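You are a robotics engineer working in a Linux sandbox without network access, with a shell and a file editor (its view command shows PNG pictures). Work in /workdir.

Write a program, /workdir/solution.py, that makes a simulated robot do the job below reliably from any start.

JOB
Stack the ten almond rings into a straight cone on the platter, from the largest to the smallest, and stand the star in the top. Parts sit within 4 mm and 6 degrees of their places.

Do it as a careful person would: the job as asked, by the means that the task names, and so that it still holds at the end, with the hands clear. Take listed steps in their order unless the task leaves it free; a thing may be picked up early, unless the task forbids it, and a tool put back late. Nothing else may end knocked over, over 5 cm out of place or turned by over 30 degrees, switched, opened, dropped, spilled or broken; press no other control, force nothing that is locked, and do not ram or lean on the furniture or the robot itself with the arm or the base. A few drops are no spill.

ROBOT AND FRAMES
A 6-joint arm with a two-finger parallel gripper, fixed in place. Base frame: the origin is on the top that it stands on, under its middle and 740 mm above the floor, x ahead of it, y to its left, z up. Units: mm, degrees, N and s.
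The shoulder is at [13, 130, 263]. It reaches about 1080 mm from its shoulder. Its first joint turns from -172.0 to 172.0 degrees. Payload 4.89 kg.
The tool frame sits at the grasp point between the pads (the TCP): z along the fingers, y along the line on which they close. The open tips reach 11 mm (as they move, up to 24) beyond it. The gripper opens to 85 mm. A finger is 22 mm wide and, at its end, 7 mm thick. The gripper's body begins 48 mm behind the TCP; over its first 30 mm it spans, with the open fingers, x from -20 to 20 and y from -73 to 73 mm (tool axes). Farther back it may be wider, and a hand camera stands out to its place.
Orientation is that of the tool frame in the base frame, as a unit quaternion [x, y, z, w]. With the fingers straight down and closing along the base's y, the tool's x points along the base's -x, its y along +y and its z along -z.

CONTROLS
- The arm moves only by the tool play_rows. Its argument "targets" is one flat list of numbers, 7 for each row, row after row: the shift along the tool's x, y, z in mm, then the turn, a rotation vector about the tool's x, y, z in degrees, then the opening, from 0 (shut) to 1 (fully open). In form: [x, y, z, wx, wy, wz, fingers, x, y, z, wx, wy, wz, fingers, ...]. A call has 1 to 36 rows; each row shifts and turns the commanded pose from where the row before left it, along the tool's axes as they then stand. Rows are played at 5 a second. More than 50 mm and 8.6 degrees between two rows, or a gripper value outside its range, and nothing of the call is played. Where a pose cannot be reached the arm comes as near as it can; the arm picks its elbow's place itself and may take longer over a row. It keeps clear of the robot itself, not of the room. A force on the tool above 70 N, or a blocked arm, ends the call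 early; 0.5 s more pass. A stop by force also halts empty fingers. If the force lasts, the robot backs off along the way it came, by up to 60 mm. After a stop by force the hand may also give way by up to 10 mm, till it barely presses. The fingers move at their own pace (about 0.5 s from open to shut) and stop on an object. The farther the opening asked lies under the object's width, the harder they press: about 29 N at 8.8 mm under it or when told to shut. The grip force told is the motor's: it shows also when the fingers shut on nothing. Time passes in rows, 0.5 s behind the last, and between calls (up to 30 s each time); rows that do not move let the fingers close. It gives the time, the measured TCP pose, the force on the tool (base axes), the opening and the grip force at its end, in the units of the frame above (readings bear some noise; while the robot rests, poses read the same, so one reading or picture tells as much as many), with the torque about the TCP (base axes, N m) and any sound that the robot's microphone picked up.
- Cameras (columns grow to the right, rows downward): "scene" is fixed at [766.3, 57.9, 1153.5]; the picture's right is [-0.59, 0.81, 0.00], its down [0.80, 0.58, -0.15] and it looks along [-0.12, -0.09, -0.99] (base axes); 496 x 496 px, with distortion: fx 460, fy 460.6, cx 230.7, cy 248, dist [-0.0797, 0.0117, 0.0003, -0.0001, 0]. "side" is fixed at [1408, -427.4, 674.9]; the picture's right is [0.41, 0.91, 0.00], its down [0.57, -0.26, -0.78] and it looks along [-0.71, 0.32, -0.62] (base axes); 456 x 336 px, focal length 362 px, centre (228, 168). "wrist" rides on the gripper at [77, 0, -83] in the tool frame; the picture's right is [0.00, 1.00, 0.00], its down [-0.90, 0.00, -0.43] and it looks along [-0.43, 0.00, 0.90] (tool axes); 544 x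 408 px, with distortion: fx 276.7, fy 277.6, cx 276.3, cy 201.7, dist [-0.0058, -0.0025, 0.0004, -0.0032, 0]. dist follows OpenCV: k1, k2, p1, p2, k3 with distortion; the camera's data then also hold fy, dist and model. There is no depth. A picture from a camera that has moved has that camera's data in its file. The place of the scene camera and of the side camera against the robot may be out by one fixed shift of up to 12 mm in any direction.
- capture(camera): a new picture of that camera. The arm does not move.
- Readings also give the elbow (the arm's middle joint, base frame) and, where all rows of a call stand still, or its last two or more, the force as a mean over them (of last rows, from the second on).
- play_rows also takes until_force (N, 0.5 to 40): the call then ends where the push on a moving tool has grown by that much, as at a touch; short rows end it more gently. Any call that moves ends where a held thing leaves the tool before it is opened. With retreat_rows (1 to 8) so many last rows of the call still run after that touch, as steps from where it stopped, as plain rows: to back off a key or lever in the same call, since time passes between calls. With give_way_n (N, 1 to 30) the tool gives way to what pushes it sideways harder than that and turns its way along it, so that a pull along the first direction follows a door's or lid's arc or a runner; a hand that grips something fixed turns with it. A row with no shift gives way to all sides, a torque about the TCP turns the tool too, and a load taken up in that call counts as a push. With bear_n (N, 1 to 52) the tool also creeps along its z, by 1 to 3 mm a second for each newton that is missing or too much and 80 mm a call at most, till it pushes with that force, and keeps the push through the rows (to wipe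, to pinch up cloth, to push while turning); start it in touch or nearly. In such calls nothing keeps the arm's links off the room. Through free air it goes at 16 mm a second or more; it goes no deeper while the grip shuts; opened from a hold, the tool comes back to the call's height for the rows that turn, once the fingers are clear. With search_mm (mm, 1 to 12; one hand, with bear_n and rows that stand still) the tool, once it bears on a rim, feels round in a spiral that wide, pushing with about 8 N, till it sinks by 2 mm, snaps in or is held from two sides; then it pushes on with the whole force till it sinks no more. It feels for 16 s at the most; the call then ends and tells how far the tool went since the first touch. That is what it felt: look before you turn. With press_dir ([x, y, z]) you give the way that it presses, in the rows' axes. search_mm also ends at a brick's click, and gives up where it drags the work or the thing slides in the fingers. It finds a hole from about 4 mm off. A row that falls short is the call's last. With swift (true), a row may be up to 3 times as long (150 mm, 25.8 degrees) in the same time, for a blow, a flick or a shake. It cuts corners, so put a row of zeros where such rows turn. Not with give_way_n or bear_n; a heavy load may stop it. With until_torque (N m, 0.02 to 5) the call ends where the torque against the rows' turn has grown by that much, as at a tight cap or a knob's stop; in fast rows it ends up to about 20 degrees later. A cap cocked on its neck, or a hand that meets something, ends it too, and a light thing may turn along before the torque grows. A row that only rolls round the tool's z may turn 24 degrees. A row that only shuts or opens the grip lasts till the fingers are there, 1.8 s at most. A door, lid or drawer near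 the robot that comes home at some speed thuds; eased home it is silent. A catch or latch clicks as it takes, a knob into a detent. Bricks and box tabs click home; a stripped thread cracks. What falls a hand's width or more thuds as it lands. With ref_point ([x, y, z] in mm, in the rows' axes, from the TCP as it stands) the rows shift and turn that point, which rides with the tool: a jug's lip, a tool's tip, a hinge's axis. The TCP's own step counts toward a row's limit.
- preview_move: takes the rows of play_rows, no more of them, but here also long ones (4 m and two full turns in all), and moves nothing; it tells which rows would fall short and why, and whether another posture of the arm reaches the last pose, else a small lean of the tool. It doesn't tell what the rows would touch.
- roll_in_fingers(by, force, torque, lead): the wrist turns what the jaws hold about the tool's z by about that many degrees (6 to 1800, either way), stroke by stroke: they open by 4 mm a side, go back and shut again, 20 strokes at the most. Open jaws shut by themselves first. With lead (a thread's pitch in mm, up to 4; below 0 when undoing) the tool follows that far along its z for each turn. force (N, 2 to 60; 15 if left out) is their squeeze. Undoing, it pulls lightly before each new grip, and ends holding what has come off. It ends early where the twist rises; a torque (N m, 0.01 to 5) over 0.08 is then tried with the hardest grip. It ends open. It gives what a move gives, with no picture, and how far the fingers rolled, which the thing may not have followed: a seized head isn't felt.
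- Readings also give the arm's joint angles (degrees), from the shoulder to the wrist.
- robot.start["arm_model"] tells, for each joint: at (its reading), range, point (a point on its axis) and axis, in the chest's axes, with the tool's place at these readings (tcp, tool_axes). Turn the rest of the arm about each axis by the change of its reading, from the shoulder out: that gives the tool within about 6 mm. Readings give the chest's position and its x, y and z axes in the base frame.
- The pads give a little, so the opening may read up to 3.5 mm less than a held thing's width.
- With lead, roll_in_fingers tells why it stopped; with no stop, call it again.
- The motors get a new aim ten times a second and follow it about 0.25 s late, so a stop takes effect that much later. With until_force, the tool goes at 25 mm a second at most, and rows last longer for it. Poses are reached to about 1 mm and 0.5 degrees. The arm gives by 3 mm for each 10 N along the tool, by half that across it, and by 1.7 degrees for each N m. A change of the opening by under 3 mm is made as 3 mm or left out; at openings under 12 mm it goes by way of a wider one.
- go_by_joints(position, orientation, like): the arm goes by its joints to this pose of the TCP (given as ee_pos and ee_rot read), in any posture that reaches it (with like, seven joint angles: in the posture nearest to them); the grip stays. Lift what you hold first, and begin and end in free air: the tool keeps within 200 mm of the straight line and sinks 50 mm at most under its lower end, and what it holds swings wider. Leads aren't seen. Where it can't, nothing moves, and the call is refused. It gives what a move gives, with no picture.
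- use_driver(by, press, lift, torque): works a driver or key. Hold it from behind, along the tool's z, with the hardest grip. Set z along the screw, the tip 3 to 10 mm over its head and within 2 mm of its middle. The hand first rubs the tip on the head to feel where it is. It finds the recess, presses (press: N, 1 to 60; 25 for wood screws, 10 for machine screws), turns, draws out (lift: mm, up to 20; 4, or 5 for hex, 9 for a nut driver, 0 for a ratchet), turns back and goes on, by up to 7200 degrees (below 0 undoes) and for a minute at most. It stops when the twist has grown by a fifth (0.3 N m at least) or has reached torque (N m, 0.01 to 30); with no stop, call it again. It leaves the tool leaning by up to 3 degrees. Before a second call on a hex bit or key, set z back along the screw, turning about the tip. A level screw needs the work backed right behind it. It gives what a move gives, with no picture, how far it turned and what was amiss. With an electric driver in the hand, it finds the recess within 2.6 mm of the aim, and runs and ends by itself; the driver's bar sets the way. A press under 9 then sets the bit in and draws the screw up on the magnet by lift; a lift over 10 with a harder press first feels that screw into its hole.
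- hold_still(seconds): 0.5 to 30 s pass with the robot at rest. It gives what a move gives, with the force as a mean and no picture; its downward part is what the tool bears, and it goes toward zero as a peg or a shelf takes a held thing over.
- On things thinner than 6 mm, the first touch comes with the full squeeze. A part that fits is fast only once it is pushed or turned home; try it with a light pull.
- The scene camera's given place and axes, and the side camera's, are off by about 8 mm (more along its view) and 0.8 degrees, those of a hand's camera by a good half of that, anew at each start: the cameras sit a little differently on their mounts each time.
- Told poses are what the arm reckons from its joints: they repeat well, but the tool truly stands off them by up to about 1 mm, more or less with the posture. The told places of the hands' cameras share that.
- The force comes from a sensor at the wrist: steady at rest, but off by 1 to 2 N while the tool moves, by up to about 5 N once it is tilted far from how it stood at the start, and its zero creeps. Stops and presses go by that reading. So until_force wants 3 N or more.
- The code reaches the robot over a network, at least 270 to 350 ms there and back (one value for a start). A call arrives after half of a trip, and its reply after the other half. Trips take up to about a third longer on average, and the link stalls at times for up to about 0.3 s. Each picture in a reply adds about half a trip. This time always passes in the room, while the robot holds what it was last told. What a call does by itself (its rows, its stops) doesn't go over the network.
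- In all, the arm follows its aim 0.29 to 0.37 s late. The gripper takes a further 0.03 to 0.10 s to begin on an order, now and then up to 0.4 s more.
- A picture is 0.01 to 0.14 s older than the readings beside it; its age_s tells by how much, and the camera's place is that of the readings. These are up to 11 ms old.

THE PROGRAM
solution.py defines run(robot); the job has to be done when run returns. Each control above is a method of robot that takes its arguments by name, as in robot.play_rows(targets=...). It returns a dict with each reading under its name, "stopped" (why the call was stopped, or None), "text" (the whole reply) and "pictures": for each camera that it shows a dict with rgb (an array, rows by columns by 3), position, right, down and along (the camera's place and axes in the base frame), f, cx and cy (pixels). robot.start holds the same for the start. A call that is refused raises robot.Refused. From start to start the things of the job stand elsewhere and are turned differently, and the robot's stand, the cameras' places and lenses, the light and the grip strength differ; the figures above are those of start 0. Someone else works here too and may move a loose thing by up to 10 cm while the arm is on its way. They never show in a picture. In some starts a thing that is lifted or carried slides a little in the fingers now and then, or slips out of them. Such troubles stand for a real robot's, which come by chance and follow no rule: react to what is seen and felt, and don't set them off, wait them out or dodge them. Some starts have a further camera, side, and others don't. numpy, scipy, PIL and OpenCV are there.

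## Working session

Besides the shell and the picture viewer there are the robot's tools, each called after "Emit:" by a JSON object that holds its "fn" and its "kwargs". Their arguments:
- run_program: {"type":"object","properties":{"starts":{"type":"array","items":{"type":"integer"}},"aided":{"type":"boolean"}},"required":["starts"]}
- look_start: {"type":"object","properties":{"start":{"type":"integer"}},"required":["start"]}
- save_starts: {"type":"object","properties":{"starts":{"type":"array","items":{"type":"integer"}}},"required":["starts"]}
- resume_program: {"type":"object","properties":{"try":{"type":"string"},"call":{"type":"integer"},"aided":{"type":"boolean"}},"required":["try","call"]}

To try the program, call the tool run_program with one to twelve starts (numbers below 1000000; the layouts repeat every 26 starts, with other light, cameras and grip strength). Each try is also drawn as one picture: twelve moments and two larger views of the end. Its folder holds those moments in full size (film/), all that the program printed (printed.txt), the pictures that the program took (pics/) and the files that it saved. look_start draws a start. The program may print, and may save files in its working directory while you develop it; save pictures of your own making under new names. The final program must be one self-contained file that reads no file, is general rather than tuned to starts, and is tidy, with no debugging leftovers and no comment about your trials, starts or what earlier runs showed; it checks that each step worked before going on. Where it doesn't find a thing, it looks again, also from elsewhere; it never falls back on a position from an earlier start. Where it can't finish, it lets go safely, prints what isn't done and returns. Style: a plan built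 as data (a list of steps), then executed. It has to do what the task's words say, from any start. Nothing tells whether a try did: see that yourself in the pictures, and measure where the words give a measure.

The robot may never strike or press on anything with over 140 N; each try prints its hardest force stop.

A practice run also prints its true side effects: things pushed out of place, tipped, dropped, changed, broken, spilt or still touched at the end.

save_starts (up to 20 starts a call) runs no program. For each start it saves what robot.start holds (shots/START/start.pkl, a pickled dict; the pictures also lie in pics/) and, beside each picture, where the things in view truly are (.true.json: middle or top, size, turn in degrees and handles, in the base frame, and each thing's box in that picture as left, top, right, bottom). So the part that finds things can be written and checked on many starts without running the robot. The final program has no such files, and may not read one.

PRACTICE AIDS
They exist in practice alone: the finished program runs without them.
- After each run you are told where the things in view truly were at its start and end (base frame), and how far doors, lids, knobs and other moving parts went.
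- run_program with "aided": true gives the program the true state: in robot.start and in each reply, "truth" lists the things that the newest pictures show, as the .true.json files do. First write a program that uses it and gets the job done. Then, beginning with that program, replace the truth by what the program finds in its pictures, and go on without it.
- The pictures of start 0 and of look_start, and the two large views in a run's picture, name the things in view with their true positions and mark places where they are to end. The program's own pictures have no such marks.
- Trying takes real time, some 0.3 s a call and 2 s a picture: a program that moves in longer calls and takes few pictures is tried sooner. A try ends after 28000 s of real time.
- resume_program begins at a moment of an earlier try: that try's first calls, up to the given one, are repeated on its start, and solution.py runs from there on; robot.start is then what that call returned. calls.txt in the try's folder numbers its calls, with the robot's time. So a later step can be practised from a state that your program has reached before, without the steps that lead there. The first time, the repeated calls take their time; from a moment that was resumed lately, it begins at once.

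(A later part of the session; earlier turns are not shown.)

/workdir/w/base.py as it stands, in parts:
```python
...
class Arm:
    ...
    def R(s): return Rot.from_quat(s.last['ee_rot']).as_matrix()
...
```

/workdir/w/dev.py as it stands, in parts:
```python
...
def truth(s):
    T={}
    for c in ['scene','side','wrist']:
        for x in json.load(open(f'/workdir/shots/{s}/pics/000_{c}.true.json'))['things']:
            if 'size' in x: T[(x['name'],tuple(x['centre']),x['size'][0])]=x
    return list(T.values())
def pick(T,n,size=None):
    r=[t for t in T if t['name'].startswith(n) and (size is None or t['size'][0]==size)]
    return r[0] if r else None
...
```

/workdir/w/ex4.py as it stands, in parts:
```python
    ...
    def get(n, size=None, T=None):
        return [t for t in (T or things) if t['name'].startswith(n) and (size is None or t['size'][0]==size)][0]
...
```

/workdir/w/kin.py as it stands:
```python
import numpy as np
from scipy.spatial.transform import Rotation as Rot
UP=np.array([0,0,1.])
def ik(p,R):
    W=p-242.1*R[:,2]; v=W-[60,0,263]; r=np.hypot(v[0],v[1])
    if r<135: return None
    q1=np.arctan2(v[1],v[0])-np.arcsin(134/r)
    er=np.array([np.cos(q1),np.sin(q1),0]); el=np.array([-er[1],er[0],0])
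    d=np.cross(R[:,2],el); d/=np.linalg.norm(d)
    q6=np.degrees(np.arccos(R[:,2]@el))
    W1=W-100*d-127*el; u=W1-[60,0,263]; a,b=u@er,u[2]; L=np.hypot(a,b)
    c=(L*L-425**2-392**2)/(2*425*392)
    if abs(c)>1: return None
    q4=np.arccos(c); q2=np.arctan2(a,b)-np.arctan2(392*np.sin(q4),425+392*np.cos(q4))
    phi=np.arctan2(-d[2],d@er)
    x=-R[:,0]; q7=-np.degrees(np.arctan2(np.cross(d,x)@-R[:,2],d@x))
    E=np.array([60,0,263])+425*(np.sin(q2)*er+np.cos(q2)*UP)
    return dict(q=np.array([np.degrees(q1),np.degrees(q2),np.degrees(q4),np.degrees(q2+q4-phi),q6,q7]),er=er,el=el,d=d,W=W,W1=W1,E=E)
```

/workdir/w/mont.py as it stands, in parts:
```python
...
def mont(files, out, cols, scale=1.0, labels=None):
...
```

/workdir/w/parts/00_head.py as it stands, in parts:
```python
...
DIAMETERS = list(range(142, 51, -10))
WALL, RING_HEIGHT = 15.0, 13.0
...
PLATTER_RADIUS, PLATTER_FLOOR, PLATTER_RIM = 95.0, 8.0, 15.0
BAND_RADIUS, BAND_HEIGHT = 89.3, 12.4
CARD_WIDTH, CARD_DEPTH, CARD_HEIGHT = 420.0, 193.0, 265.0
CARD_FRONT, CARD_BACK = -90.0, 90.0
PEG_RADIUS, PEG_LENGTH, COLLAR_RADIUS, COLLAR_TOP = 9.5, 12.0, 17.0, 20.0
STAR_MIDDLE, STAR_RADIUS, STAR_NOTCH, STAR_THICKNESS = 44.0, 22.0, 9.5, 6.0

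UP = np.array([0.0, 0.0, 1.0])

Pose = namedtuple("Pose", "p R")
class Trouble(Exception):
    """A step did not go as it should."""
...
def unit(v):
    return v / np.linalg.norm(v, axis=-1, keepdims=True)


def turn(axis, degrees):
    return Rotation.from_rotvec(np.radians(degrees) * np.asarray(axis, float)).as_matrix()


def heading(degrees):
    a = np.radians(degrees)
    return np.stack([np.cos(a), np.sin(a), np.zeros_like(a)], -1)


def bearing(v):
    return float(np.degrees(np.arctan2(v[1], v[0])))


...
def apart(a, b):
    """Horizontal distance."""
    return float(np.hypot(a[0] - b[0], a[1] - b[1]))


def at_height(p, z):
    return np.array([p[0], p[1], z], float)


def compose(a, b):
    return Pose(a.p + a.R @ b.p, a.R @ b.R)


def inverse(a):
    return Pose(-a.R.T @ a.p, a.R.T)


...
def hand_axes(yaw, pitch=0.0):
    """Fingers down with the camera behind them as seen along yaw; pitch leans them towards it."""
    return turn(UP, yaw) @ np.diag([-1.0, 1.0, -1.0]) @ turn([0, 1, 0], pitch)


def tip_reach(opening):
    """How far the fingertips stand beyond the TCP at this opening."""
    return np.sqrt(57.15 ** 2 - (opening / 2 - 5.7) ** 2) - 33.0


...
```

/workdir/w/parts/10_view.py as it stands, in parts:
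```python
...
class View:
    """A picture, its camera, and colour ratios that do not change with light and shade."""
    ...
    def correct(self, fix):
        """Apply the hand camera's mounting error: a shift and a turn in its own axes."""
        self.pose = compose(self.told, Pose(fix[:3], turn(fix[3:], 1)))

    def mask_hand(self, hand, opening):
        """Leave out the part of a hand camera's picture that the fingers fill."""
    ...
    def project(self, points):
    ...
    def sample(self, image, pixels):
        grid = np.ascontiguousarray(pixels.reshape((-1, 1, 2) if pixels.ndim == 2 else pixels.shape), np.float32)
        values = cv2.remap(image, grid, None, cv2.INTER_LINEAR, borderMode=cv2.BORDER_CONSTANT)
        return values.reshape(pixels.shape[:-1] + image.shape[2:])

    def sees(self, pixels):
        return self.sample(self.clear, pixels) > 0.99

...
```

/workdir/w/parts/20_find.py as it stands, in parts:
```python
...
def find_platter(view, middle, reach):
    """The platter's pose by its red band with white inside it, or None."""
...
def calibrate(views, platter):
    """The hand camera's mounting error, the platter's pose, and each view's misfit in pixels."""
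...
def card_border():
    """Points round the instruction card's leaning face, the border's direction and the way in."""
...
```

```bash
cd /workdir; cat > w/parts/30_room.py <<'E'

# ---------------------------------------------------------------- what the arm can reach and must keep off

def string(a, b, count, radius):
    """Spheres (x, y, z, radius) in a row from a to b."""
    points = np.linspace(a, b, count, axis=-2)
    return np.concatenate([points, np.full(points.shape[:-1] + (1,), radius)], -1)


def hand_spheres(opening):
    """The fingers, the gripper's body and the camera as spheres in the tool's axes."""
    half, tip = opening / 2, tip_reach(opening)
    parts = [string([0, 0, -TOOL_LENGTH - 10], [0, 0, -100], 6, 44), string(CAMERA + [0, 0, -6], [45, 0, -105], 3, 24)]
    for side in (-1, 1):
        parts += [string([x, side * y, tip], [x, side * y, tip - 18], 4, 0)
                  for x in (-FINGER_WIDTH / 2, 0, FINGER_WIDTH / 2) for y in (half, half + 7.5)]
        parts += [string([0, side * (half + 8), tip - 30], [0, side * (half + 12), tip - 52], 3, 14),
                  string([0, side * (half + 12), tip - 62], [0, side * 36, -78], 3, 22)]
    return np.vstack(parts)


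def ring_spheres(diameter):
    return np.column_stack([(diameter - WALL) / 2 * ROUND[::5], np.full(len(ROUND[::5]), WALL / 2)])


def topper_spheres():
    return np.array([[0, 0, PEG_RADIUS, PEG_RADIUS], [0, 0, COLLAR_RADIUS, COLLAR_RADIUS], [0, 0, STAR_MIDDLE, STAR_RADIUS]])


def placed(spheres, pose):
    """The spheres moved to a pose, or to each of a stack of poses."""
    middles = pose.p[..., None, :] + spheres[:, :3] @ np.swapaxes(pose.R, -1, -2)
    return np.concatenate([middles, np.broadcast_to(spheres[:, 3:], middles.shape[:-1] + (1,))], -1)


def stacked_poses(poses):
    return Pose(np.array([pose.p for pose in poses]), np.array([pose.R for pose in poses]))


def arm_postures(poses):
    """For a stack of tool poses: whether the joints allow it, the last joint's angle, and the arm as spheres."""
    def dot(a, b):
        return (a * b).sum(-1)

    along = poses.R[..., 2]
    wrist = poses.p - TOOL_LENGTH * along
    reach = wrist - SHOULDER
    radius = np.hypot(reach[:, 0], reach[:, 1])
    swivel = np.degrees(np.arctan2(reach[:, 1], reach[:, 0]) - np.arcsin(np.minimum(WRIST_OFFSET / radius, 1)))
    out, side = heading(swivel), heading(swivel + 90)
    link = unit(np.cross(along, side) + 1e-9)
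    knuckle = wrist - WRIST_LINK * link - WRIST_OFFSET * side
    ahead, above = dot(knuckle - SHOULDER, out), knuckle[:, 2] - SHOULDER[2]
    bend = np.arccos(np.clip((ahead ** 2 + above ** 2 - UPPER_ARM ** 2 - FOREARM ** 2) / (2 * UPPER_ARM * FOREARM), -1, 1))
    lean = np.arctan2(ahead, above) - np.arctan2(FOREARM * np.sin(bend), UPPER_ARM + FOREARM * np.cos(bend))
    elbow = SHOULDER + UPPER_ARM * (np.sin(lean)[:, None] * out + np.cos(lean)[:, None] * UP)
    lean, bend = np.degrees(lean), np.degrees(bend)
    flex = lean + bend - np.degrees(np.arctan2(-link[:, 2], dot(link, out)))
    roll = np.degrees(np.arctan2(dot(np.cross(poses.R[..., 0], link), along), -dot(link, poses.R[..., 0])))
    allowed = ((radius > WRIST_OFFSET + 15) & (12 < bend) & (bend < 156) & ((lean > -14) | (swivel < 25))
               & (-55 < flex) & (flex < 260) & (abs(dot(along, side)) < 0.9) & (abs(roll) < 168))
    upper = np.concatenate([string(SHOULDER + 138 * side, elbow + 138 * side, 12, 56),
                            string(SHOULDER + 0 * side, SHOULDER + 138 * side, 3, 66),
                            string(SHOULDER + 0 * side, SHOULDER * [1, 1, 0] + 0 * side, 5, 72)], 1)
    lower = np.concatenate([string(elbow, knuckle, 12, 46), string(knuckle - 15 * side, knuckle + 134 * side, 4, 46),
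                            string(wrist - (WRIST_LINK + 15) * link, wrist, 4, 46)], 1)
    return allowed, roll, upper, lower


def box_distance(*outside):
    """Distance to a box, from how far a point is beyond its faces along each of its axes."""
    outside = np.array(outside)
    return np.linalg.norm(np.maximum(outside, 0), axis=0) + np.minimum(outside.max(0), 0)


def seat_height(diameter):
    """The height of this ring's middle in the finished cone."""
    return PLATTER_FLOOR + RING_HEIGHT * (DIAMETERS.index(diameter) + 0.5)


class Room:
    """Where the things on the table were last seen."""

    def __init__(self):
        self.platter = self.card = self.topper = None
        self.rings = {}
        self.floor = CARD_HEIGHT

    def distance(self, points, without=None):
        """Distance from each point to the nearest thing on the table."""
        found = [np.full(points.shape[:-1], np.inf)]
        if self.platter:
            radius = np.linalg.norm((points - self.platter.p)[..., :2], axis=-1)
            found.append(box_distance(abs(radius - BAND_RADIUS) - 6, points[..., 2] - PLATTER_RIM))
        if self.card:
            x, y, z = np.moveaxis((points - self.card.p) @ self.card.R, -1, 0)
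            face = unit(np.array([-CARD_HEIGHT, CARD_BACK - CARD_FRONT]))
            found.append(box_distance(abs(x) - CARD_WIDTH / 2, (y - CARD_FRONT) * face[0] + z * face[1],
                                      np.maximum(y - CARD_BACK, z - CARD_HEIGHT)))
        for diameter, ring in self.rings.items():
            if diameter != without:
                x, y, z = np.moveaxis((points - ring.p) @ ring.R, -1, 0)
                found.append(box_distance(abs(np.hypot(x, y) - (diameter - WALL) / 2) - WALL / 2,
                                          abs(z) - RING_HEIGHT / 2))
        if self.topper and without != TOPPER:
            found += [np.linalg.norm(points - sphere[:3], axis=-1) - sphere[3]
                      for sphere in placed(topper_spheres(), self.topper)]
        return np.min(found, 0)

    def clearances(self, poses, spheres, floor, without=None):
        """For a stack of tool poses: the room left round the hand's spheres and round the arm (-inf out of reach)."""
        def room_round(balls, lowest):
            return (np.minimum(self.distance(balls[..., :3], without), balls[..., 2] - lowest) - balls[..., 3]).min(1)

        allowed, _, upper, lower = arm_postures(poses)
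        hand = placed(spheres, poses)
        bulk = hand[:, spheres[:, 3] > 0, None]
        own = np.linalg.norm(bulk[..., :3] - upper[:, None, :, :3], axis=-1) - bulk[..., 3] - upper[:, None, :, 3]
        arm = room_round(np.concatenate([upper[:, :12], lower], 1), 0)
        return room_round(hand, floor), np.where(allowed & (own.min((1, 2)) > OWN_MARGIN), arm, -np.inf)
E
python3 - <<'E'
import re
p='/workdir/w/parts/00_head.py'; s=open(p).read()
s=s.replace('''
UP = np.array''','''TOPPER = "topper"

# The robot.
SHOULDER = np.array([60.0, 0.0, 263.0])
UPPER_ARM, FOREARM, WRIST_LINK, WRIST_OFFSET, TOOL_LENGTH = 425.0, 392.0, 100.0, 134.0, 242.1
CAMERA = np.array([77.0, 0.0, -83.0])
FULL_OPENING, FINGER_WIDTH = 85.0, 22.0
OWN_MARGIN = 25.0

UP = np.array''',1)
open(p,'w').write(s)
E
cat > w/t6.py <<'E'
exec(open('/workdir/w/dev.py').read())
import kin
L=pickle.load(open('runs/007_start0/log.pkl','rb'))
P=[Pose(p1,R1) for pm,p1,R1,t in L['probe']]; S=stacked_poses(P)
al,roll,up,lo=arm_postures(S)
for k in range(3):
    r=kin.ik(*P[k]); print(r and r['q'],roll[k],al[k])
sp=hand_spheres(25); hand=placed(sp,S); bulk=hand[:,sp[:,3]>0,None]
own=(np.linalg.norm(bulk[..., :3] - up[:, None, :, :3], axis=-1) - bulk[..., 3] - up[:, None, :, 3]).min((1,2))
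ok=np.array(['every row' in t for *_,t in L['probe']])
print(ok.sum(), al.sum(), (al&ok).sum())
for lo_,hi in [(-99,0),(0,10),(10,20),(20,25),(25,30),(30,40),(40,60),(60,300)]:
    m=al&(own>lo_)&(own<=hi); print(lo_,hi,m.sum(),(m&ok).sum())
for k in np.flatnonzero(al&(own>20)&~ok)[:12]: print(own[k].round(),kin.ik(*P[k])['q'].round(),L['probe'][k][3][:130])
E
python3 w/t6.py
```

```text
None 79.49860921657066 False
[ 32.08  21.91 165.54 186.39  92.87 -69.77] -69.76637985369675 False
[   7.63  -11.92  155.17  119.11   67.33 -139.3 ] -139.30308069975317 True
147 128 105
-99 0 14 0
0 10 3 0
10 20 3 0
20 25 3 1
25 30 1 1
30 40 5 4
40 60 6 6
60 300 93 93
32.0 [ 17. -48. 153. 102.  78.  72.] would fall short: row 2 (row 2: the arm would meet the robot's body; short by 119.0 mm and 0.0 degrees; another posture of the arm
22.0 [ -0. -51. 154.  98. 101. -68.] would fall short: row 2 (row 2: the arm would meet the robot's body; short by 11.0 mm and 0.0 degrees; no clear posture reaches th
24.0 [ 22. -52. 154. 102.  89.  84.] would fall short: row 2 (row 2: the arm would meet the robot's body; short by 144.0 mm and 0.0 degrees; no clear posture reaches t
```

```bash
cd /workdir; python3 - <<'E'
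p='/workdir/w/parts/30_room.py'; s=open(p).read()
s=s.replace('''    allowed = ((radius > WRIST_OFFSET + 15) & (12 < bend) & (bend < 156) & ((lean > -14) | (swivel < 25))
               & (-55 < flex) & (flex < 260) & (abs(dot(along, side)) < 0.9) & (abs(roll) < 168))
''','')
s=s.replace('''    return allowed, roll, upper, lower
''','''    allowed = ((radius > WRIST_OFFSET + 15) & (12 < bend) & (bend < 156) & (-55 < flex) & (flex < 260)
               & (abs(dot(along, side)) < 0.9) & (abs(roll) < 168)
               & (np.linalg.norm(upper[..., :2] - POLE, axis=-1).min(1) > 110))
    return allowed, roll, upper, lower
''')
open(p,'w').write(s)
p='/workdir/w/parts/00_head.py'; s=open(p).read()
s=s.replace('''SHOULDER = np.array([60.0, 0.0, 263.0])
''','''SHOULDER, POLE = np.array([60.0, 0.0, 263.0]), np.array([-210.0, 15.0])
''').replace("OWN_MARGIN = 25.0","OWN_MARGIN, ARM_MARGIN, TRAVEL_MARGIN = 28.0, 20.0, 15.0")
open(p,'w').write(s)
E
python3 w/t6.py
cat > w/parts/40_arm.py <<'E'

# ---------------------------------------------------------------- moving

def between(a, b, step, turn_step=7.5):
    """Evenly spaced poses from a (left out) to b."""
    spin = Rotation.from_matrix(b.R @ a.R.T).as_rotvec(degrees=True)
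    count = int(np.ceil(max(np.linalg.norm(b.p - a.p) / step, np.linalg.norm(spin) / turn_step, 1e-6)))
    return [Pose(a.p + (b.p - a.p) * k / count, turn(spin, k / count) @ a.R) for k in range(1, count + 1)]


def sweep(a, b, step, curved, long_way):
    """Poses from a to b, straight or round the first joint, turning about the vertical either way round."""
    quaternion = Rotation.from_matrix(b.R @ a.R.T).as_quat()
    twist = (np.degrees(2 * np.arctan2(quaternion[2], quaternion[3])) + 180) % 360 - 180
    twist -= 360 * np.copysign(long_way, twist)
    rest = Rotation.from_matrix(turn(UP, -twist) @ b.R @ a.R.T).as_rotvec(degrees=True)
    arc = bearing(b.p - SHOULDER) - bearing(a.p - SHOULDER) if curved else 0.0
    start, end = a.p - SHOULDER, turn(UP, -arc) @ (b.p - SHOULDER)
    length = np.hypot(np.linalg.norm(end - start), np.radians(arc) * max(apart(a.p, SHOULDER), apart(b.p, SHOULDER)))
    count = int(np.ceil(max(length / step, np.hypot(twist, np.linalg.norm(rest)) / 7.5, 1e-6)))
    return [Pose(SHOULDER + turn(UP, arc * t) @ (start + (end - start) * t), turn(UP, twist * t) @ turn(rest, t) @ a.R)
            for t in np.arange(1, count + 1) / count]


def routes(start, goal, step):
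    """Ways from start to goal, the lowest and shortest first."""
    lowest = max(start.p[2], goal.p[2])
    for height in [None, lowest] + [z for z in (130, 200, 280, 370, 460) if z > lowest + 20]:
        a, b = (pose if height is None else Pose(at_height(pose.p, height), pose.R) for pose in (start, goal))
        for long_way, curved in itertools.product((False, True), repeat=2):
            yield between(start, a, step) + sweep(a, b, step, curved, long_way) + between(b, goal, step)


class Arm:
    """The robot's arm, gripper and hand camera."""

    def __init__(self, robot, room):
        self.robot, self.room = robot, room
        self.reading = robot.start
        self.asked = min(float(robot.start["opening"]), FULL_OPENING)
        self.load = np.zeros((0, 4))
        self.mount = np.zeros(6)

    @property
    def pose(self):
        return Pose(np.array(self.reading["ee_pos"], float), Rotation.from_quat(self.reading["ee_rot"]).as_matrix())

    def picture(self):
        view = View(self.robot.capture(camera="wrist")["pictures"]["wrist"])
        view.correct(self.mount)
        view.mask_hand(self.pose, self.reading["opening"])
        return view

    def play(self, poses, **options):
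        """Follow the poses, one a row; tell why the robot stopped early, if it did."""
        for first in range(0, len(poses), 36):
            rows, last = [], self.pose
            for pose in poses[first:first + 36]:
                change = compose(inverse(last), pose)
                rows += [*change.p, *Rotation.from_matrix(change.R).as_rotvec(degrees=True), self.asked / FULL_OPENING]
                last = pose
            self.reading = self.robot.play_rows(targets=[float(value) for value in rows], **options)
            if self.reading["stopped"]:
                return self.reading["stopped"]
            if np.linalg.norm(self.pose.p - last.p) > 10:
                return "the arm fell short"
        return None

    def follow(self, poses):
        stopped = self.play(poses)
        if stopped:
            raise Trouble(stopped)

    def slide(self, goal, step=20.0):
        """A short straight move."""
        self.follow(between(self.pose, goal, step))

    def feel(self, goal, step=2.0):
        """Creep towards the goal; tell whether something was touched on the way."""
        stopped = self.play(between(self.pose, goal, step), until_force=3.0)
        if stopped and "force" not in stopped:
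            raise Trouble(stopped)
        return bool(stopped)

    def open_to(self, width):
        self.asked = float(np.clip(width, 0, FULL_OPENING))
        self.follow([self.pose])

    def room_at(self, poses):
        """By how much each pose keeps the margins for free travel (below 0 where it doesn't)."""
        spheres = np.vstack([hand_spheres(self.asked), self.load])
        hand, arm = self.room.clearances(stacked_poses(poses), spheres, self.room.floor)
        return np.minimum(hand - TRAVEL_MARGIN, arm - ARM_MARGIN)

    def route_to(self, goal):
        """A free way to the goal, or None.  A start that is tight may be left, but not made tighter."""
        for route in routes(self.pose, goal, 32.0 if len(self.load) else 45.0):
            room = self.room_at([self.pose] + route)
            roll = arm_postures(stacked_poses([self.pose] + route))[1]
            free = np.flatnonzero(room >= 0)
            leaving = room[:free[0] + 1] if len(free) else room
            if len(free) and (room[free[0]:] >= 0).all() and leaving.min() >= room[0] - 1 and abs(np.diff(roll)).max() < 60:
                return route
        return None

    def travel(self, goals):
        """Go to the first of the goals that a free way leads to, and tell which it is."""
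        for index in np.flatnonzero(self.room_at(goals) >= 0)[:8]:
            route = self.route_to(goals[index])
            if route:
                self.follow(route)
                return index
        raise Trouble("no free way for the arm")

    def look(self, target, distance, slant=15.0, yaw=None):
        """Take a picture of the target from about this distance, slant off the vertical, and direction."""
        if yaw is None:
            yaw = bearing(self.pose.R[:, 1]) - 90
        options = sorted(itertools.product(range(-180, 180, 20), range(-15, 46, 15), (0, 50, 100)),
                         key=lambda o: abs(o[0]) + 4 * abs(o[1]) + 1.5 * o[2])
        goals = []
        for more_yaw, more_slant, farther in options:
            axes = hand_axes(yaw + more_yaw, SIGHT_SLANT - slant - more_slant)
            sight = turn([0, 1, 0], -SIGHT_SLANT) @ UP
            goals.append(Pose(target - axes @ (CAMERA + (distance + farther) * sight), axes))
        self.travel(goals)
        return self.picture()
E
python3 - <<'E'
p='/workdir/w/parts/00_head.py'; s=open(p).read()
s=s.replace('''CAMERA = np.array([77.0, 0.0, -83.0])
''','''CAMERA, SIGHT_SLANT = np.array([77.0, 0.0, -83.0]), 16.0
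''')
open(p,'w').write(s)
E
cat > w/ex5.py <<'E'

def run(robot):
    import pickle
    room = Room(); arm = Arm(robot, room)
    log = {'things': robot.start['truth'], 'pics': []}
    cap = robot.capture; last = {}
    class Spy:
        start = robot.start
        def capture(self, **k):
            r = cap(**k); last['r'] = r; return r
        def play_rows(self, **k): return robot.play_rows(**k)
    arm.robot = Spy()
    def keep(tag):
        r = last['r']; log['pics'].append((tag, r['pictures']['wrist'], arm.reading['ee_pos'], arm.reading['ee_rot'], arm.reading['opening'], r.get('truth')))
    def allthings():
        return list(log['things']) + [t for p in log['pics'] for t in (p[5] or [])]
    try:
        arm.slide(Pose(at_height(arm.pose.p, 400), arm.pose.R), 45)
        arm.look(np.array([560., -60, 0]), 620, 10, 0); keep('over')
        pl = at_height([t for t in allthings() if t['name'].startswith('red')][0]['centre'], 0)
        out = bearing(pl - SHOULDER)
        for yaw, dist, slant in [(-60, 520, 20), (-130, 560, 15), (70, 520, 15), (140, 560, 15)]:
            arm.look(pl, dist, slant, out + yaw); keep('high')
        L = [t for t in allthings() if t['name'].startswith('lea') and 'size' in t]
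        if L:
            c = at_height(L[0]['centre'], 0); R = turn(UP, L[0]['yaw'])
            if (R.T @ (pl - c))[1] < 0: R = R @ turn(UP, 180)
            room.card = Pose(c, R @ turn(UP, 180)); room.floor = 30
            room.platter = Pose(pl, np.eye(3))
            for yaw, dist, slant in [(120, 240, 15), (50, 300, 35), (-20, 220, 10), (-90, 280, 25)]:
                arm.look(pl, dist, slant, out + yaw); keep('platter')
            for side in (-1, 1):
                t = pl + side * 370 * R[:, 0] + 40 * R[:, 1]
                arm.look(t, 480, 10, bearing(t - SHOULDER)); keep('sheet')
    except Trouble as e:
        print('TROUBLE', e)
    pickle.dump(log, open('log.pkl', 'wb'))
E
python3 - <<'E'
exec(open('/workdir/w/dev.py').read())
T=truth(1); L=pick(T,'lea'); print(L); pl=pick(T,'red')['centre']; print(turn(UP,L['yaw']).T@(np.array(pl)-L['centre']))
E
```

```text
None 79.49860921657066 False
[ 32.08  21.91 165.54 186.39  92.87 -69.77] -69.76637985369675 False
[   7.63  -11.92  155.17  119.11   67.33 -139.3 ] -139.30308069975317 True
147 116 95
-99 0 14 0
0 10 3 0
10 20 3 0
20 25 1 0
25 30 0 0
30 40 4 4
40 60 5 5
60 300 86 86
22.0 [ -0. -51. 154.  98. 101. -68.] would fall short: row 2 (row 2: the arm would meet the robot's body; short by 11.0 mm and 0.0 degrees; no clear posture reaches th
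{'name': 'leaflet', 'centre': [438.0, -187.0, 133.0], 'size': [420.0, 193.0, 265.0], 'yaw': 134.0, 'tilt': 0, 'foot_top_z': [0.0, 265.0], 'box': [-5, -9, 372, 283]}
[ -33.69 -258.01 -126.  ]
```

```bash
cd /workdir; cat w/parts/*.py w/ex5.py > solution.py
```

```text
(no output)
```

Emit:
{"fn": "run_program", "kwargs": {"starts": [53,56,64], "aided": true}}

```text
start 53: the program ran to its end; ended at 50 s after 23 calls; force stops 0; side effects: none; picture: runs/008_start53/film.png
truly, at the start (base frame, mm): red rimmed platter middle [647.0, -32.0, 7.0], turned 135.0 degrees; almond ring middle [866.0, -301.0, 10.0], turned 135.0 degrees; almond ring middle [377.0, 189.0, 10.0], turned 172.0 degrees; almond ring middle [615.0, 184.0, 10.0], turned -50.0 degrees; almond ring middle [768.0, -170.0, 10.0], turned 22.0 degrees; almond ring middle [504.0, 77.0, 10.0], turned 55.0 degrees; almond ring middle [918.0, -28.0, 10.0], turned -8.0 degrees; almond ring middle [490.0, 278.0, 10.0], turned -3.0 degrees; almond ring middle [1078.0, -201.0, 10.0], turned 126.0 degrees; almond ring middle [866.0, -301.0, 10.0], turned 71.0 degrees; almond ring middle [377.0, 189.0, 10.0], turned 108.0 degrees; star topper middle [383.0, 413.0, 13.0], turned -143.0 degrees; lined cookie sheet middle [481.0, 191.0, 7.0], turned 135.0 degrees; leaflet middle [438.0, -187.0, 133.0], turned 134.0 degrees
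truly, at the end (base frame, mm): red rimmed platter middle [647.0, -32.0, 7.0], turned 135.0 degrees; almond ring middle [866.0, -301.0, 10.0], turned 135.0 degrees; almond ring middle [377.0, 189.0, 10.0], turned 172.0 degrees; almond ring middle [615.0, 184.0, 10.0], turned -50.0 degrees; almond ring middle [768.0, -170.0, 10.0], turned 22.0 degrees; almond ring middle [504.0, 77.0, 10.0], turned 55.0 degrees; almond ring middle [918.0, -28.0, 10.0], turned -8.0 degrees; almond ring middle [490.0, 278.0, 10.0], turned -3.0 degrees; almond ring middle [1078.0, -201.0, 10.0], turned 126.0 degrees; almond ring middle [866.0, -301.0, 10.0], turned 71.0 degrees; almond ring middle [377.0, 189.0, 10.0], turned 108.0 degrees; star topper middle [383.0, 413.0, 13.0], turned -143.0 degrees; lined cookie sheet middle [870.0, -198.0, 7.0], turned 135.0 degrees

start 56: the program ran to its end; ended at 52 s after 23 calls; force stops 0; side effects: none; picture: runs/008_start56/film.png
truly, at the start (base frame, mm): red rimmed platter middle [402.0, -374.0, 7.0], turned 2.0 degrees; almond ring middle [400.0, -725.0, 10.0], turned 90.0 degrees; almond ring middle [391.0, -29.0, 10.0], turned 132.0 degrees; almond ring middle [564.0, -167.0, 10.0], turned 169.0 degrees; almond ring middle [390.0, -568.0, 10.0], turned -159.0 degrees; almond ring middle [400.0, -186.0, 10.0], turned -117.0 degrees; almond ring middle [605.0, -589.0, 10.0], turned 105.0 degrees; almond ring middle [535.0, -34.0, 10.0], turned -43.0 degrees; almond ring middle [550.0, -817.0, 9.0], turned 41.0 degrees; almond ring middle [536.0, -695.0, 10.0], turned -177.0 degrees; almond ring middle [391.0, -29.0, 10.0], turned 68.0 degrees; star topper middle [587.0, 58.0, 37.0], turned -150.0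 degrees; leaflet middle [164.0, -356.0, 133.0], turned 87.0 degrees; lined cookie sheet middle [472.0, -95.0, 7.0], turned 95.0 degrees
truly, at the end (base frame, mm): red rimmed platter middle [402.0, -374.0, 7.0], turned 2.0 degrees; almond ring middle [400.0, -725.0, 10.0], turned 90.0 degrees; almond ring middle [391.0, -29.0, 10.0], turned 132.0 degrees; almond ring middle [564.0, -167.0, 10.0], turned 169.0 degrees; almond ring middle [390.0, -568.0, 10.0], turned -159.0 degrees; almond ring middle [400.0, -186.0, 10.0], turned -117.0 degrees; almond ring middle [605.0, -589.0, 10.0], turned 105.0 degrees; almond ring middle [535.0, -34.0, 10.0], turned -43.0 degrees; almond ring middle [550.0, -817.0, 9.0], turned 41.0 degrees; almond ring middle [536.0, -695.0, 10.0], turned -177.0 degrees; almond ring middle [391.0, -29.0, 10.0], turned 68.0 degrees; star topper middle [587.0, 58.0, 37.0], turned -150.0 degrees; lined cookie sheet middle [475.0, -655.0, 7.0], turned 90.0 degrees

start 64: the program ran to its end; ended at 49 s after 23 calls; force stops 0; side effects: none; picture: runs/008_start64/film.png
truly, at the start (base frame, mm): red rimmed platter middle [599.0, -3.0, 7.0], turned 45.0 degrees; almond ring middle [336.0, -230.0, 10.0], turned 45.0 degrees; almond ring middle [845.0, 266.0, 10.0], turned 78.0 degrees; almond ring middle [834.0, 45.0, 10.0], turned 115.0 degrees; almond ring middle [440.0, -112.0, 10.0], turned 156.0 degrees; almond ring middle [723.0, 167.0, 10.0], turned -171.0 degrees; almond ring middle [548.0, -193.0, 10.0], turned -47.0 degrees; almond ring middle [925.0, 146.0, 10.0], turned -97.0 degrees; almond ring middle [412.0, -431.0, 10.0], turned 53.0 degrees; almond ring middle [336.0, -230.0, 10.0], turned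 -19.0 degrees; almond ring middle [845.0, 266.0, 10.0], turned 14.0 degrees; star topper middle [1105.0, 190.0, 19.0], turned 155.0 degrees; leaflet middle [500.0, 267.0, 133.0], turned 41.0 degrees; lined cookie sheet middle [438.0, -233.0, 7.0], turned 45.0 degrees; lined cookie sheet middle [839.0, 162.0, 7.0], turned 41.0 degrees
truly, at the end (base frame, mm): red rimmed platter middle [599.0, -3.0, 7.0], turned 45.0 degrees; almond ring middle [336.0, -230.0, 10.0], turned 45.0 degrees; almond ring middle [845.0, 266.0, 10.0], turned 78.0 degrees; almond ring middle [834.0, 45.0, 10.0], turned 115.0 degrees; almond ring middle [440.0, -112.0, 10.0], turned 156.0 degrees; almond ring middle [723.0, 167.0, 10.0], turned -171.0 degrees; almond ring middle [548.0, -193.0, 10.0], turned -47.0 degrees; almond ring middle [925.0, 146.0, 10.0], turned -97.0 degrees; almond ring middle [412.0, -431.0, 10.0], turned 53.0 degrees; almond ring middle [336.0, -230.0, 10.0], turned -19.0 degrees; almond ring middle [845.0, 266.0, 10.0], turned 14.0 degrees; star topper middle [1105.0, 190.0, 19.0], turned 155.0 degrees; lined cookie sheet middle [438.0, -233.0, 7.0], turned 45.0 degrees
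```

```bash
cd /workdir; ls runs/008_start53 runs/008_start53/pics | head -40; cat runs/008_start53/calls.txt | head -8; cat >> w/dev.py <<'E'
def load_log(path):
    L=pickle.load(open(path,'rb')); V={}; TT={}
    for tag,pic,p,q,o,tr in L['pics']:
        v=View(pic); v.mask_hand(Pose(np.array(p),Rotation.from_quat(q).as_matrix()),o); V.setdefault(tag,[]).append(v)
        for t in (tr or []):
            if 'size' in t: TT[(t['name'],tuple(t['centre']),t['size'][0])]=t
    for t in L['things']:
        if 'size' in t: TT[(t['name'],tuple(t['centre']),t['size'][0])]=t
    return list(TT.values()),V
def drawn(v,groups=()):
    I=np.ascontiguousarray(np.asarray(v.lens['rgb'])[:,:,::-1]).copy()
    for c in cv2.findContours((v.clear<.5).astype(np.uint8),cv2.RETR_LIST,cv2.CHAIN_APPROX_NONE)[0]: cv2.polylines(I,[c],True,(255,0,255))
    for pts,col in groups:
        for q in v.project(np.array(pts,float)):
            if abs(q).max()<2000: cv2.circle(I,tuple(int(a*16) for a in q),20,col,-1,cv2.LINE_AA,4)
    return I
E
cat > w/t7.py <<'E'
exec(open('/workdir/w/dev.py').read())
T,V=load_log('runs/008_start53/log.pkl'); L=pick(T,'lea'); pts=at_height(L['centre'],0)+card_border()[0]@turn(UP,L['yaw']).T
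mont([drawn(v,[(pts,(0,255,0))]) for vs in V.values() for v in vs],'w/m1.png',4,0.9)
E
python3 w/t7.py
```

```text
runs/008_start53:
calls.txt
film
film.png
log.pkl
pics
printed.txt
solution.py

runs/008_start53/pics:
000_scene.json
000_scene.png
000_side.json
000_side.png
000_wrist.json
000_wrist.png
003_wrist.json
003_wrist.png
006_wrist.json
006_wrist.png
008_wrist.json
008_wrist.png
011_wrist.json
011_wrist.png
013_wrist.json
013_wrist.png
016_wrist.json
016_wrist.png
018_wrist.json
018_wrist.png
021_wrist.json
021_wrist.png
023_wrist.json
023_wrist.png
026_wrist.json
026_wrist.png
029_wrist.json
029_wrist.png
1 1.5 s play_rows
2 4.0 s play_rows
3 4.3 s capture
4 7.7 s play_rows
5 8.1 s capture
6 11.7 s play_rows
7 12.1 s capture
8 19.1 s play_rows
```

View /workdir/w/m1.png

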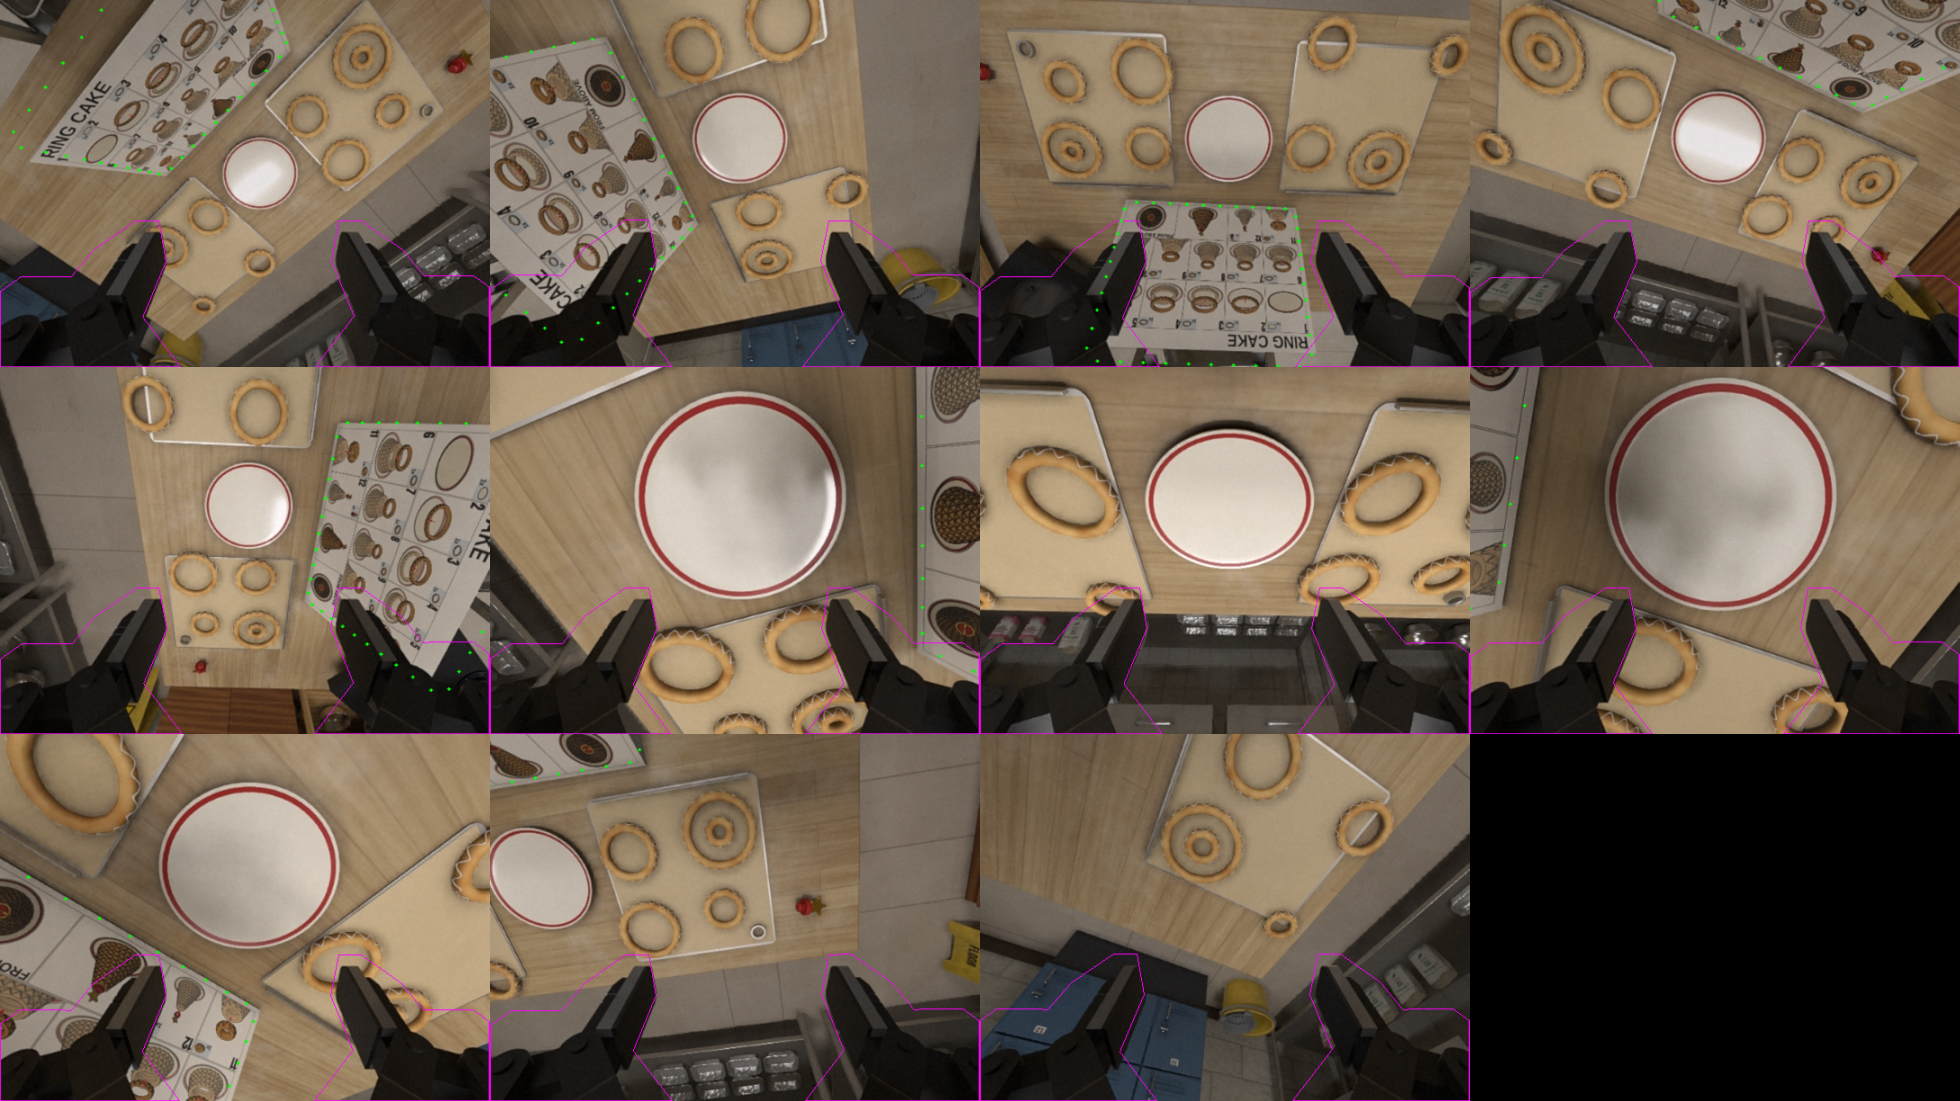

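```bash
cd /workdir; cat > w/t8.py <<'E'
exec(open('/workdir/w/dev.py').read())
ims=[]
for s in (53,56,64):
    T,V=load_log(f'runs/008_start{s}/log.pkl'); pl=at_height(pick(T,'red')['centre'],0)
    t0=time.time(); f=find_platter(V['over'][0],[560,-60],450); t1=time.time()
    hv=V['over']+V['high']
    fix,P,mis=calibrate(hv,f); t2=time.time(); print(s,(f.p-pl),'high',fix,P.p-pl,mis,'%.1f %.1f'%(t1-t0,t2-t1))
    fix,P,mis=calibrate(hv+V['platter'],P); print('   all',fix,P.p-pl,mis)
    for vs in V.values():
        for v in vs: v.correct(fix)
    L=pick(T,'lea'); C=Pose(at_height(L['centre'],0),turn(UP,L['yaw']))
    best=[]
    for back in range(-20,100,6):
        CARD_FRONT,CARD_BACK=-96,back
        pts,al,inw=card_border(); sc=0
        for v in hv:
            a,b=(v.project(C.p+(pts+k*inw)@C.R.T) for k in (4,-4)); seen=v.sees(a)&v.sees(b); pa=v.light-1.5*v.warm
            sc+=(np.clip((v.sample(pa,a)-v.sample(pa,b))/.3,-1,1)*seen).sum()
        best.append((round(float(sc)),back))
    print(sorted(best)[::-1][:3]); CARD_BACK=max(best)[1]
    ims+=[drawn(v,[(C.p+card_border()[0]@C.R.T,(0,255,0))]) for v in hv[:4]]
mont(ims,'w/m1.png',4,0.8)
E
python3 w/t8.py
```

```text
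53 [-2.17  0.5   0.  ] high [-1.73 -4.89 -3.81 -0.58  0.12  0.02] [-0.56  0.31  0.18] [0.05 0.05 0.06 0.06 0.11] 0.6 0.1
   all [-1.44 -3.57 -3.48 -0.45  0.08  0.09] [-0.33  0.2   0.09] [0.14 0.05 0.1  0.05 0.21 0.08 0.13 0.11 0.06]
[(115, 58), (112, 52), (100, 46)]
56 [-2.61  9.16  0.  ] high [-2.   -0.61  3.53 -0.16 -0.58 -0.3 ] [ 0.23  0.28 -0.06] [0.06 0.05 0.09 0.05 0.04] 0.6 0.1
   all [-2.78  0.54  3.21 -0.06 -0.5  -0.31] [0.25 0.21 0.36] [0.06 0.09 0.07 0.05 0.04 0.08 0.1  0.08 0.08]
[(90, 58), (90, 52), (81, 46)]
64 [-3.06 -3.51  0.  ] high [-4.1  -1.18  1.99 -0.23  0.55  0.6 ] [-0.85 -1.01  0.04] [0.05 0.07 0.1  0.05 0.09] 0.6 0.1
   all [-2.67 -2.05  1.44 -0.35  0.44  0.38] [-0.63 -0.73  0.69] [0.15 0.04 0.25 0.18 0.11 0.2  0.09 0.13 0.14]
[(116, 52), (113, 58), (110, 46)]
```

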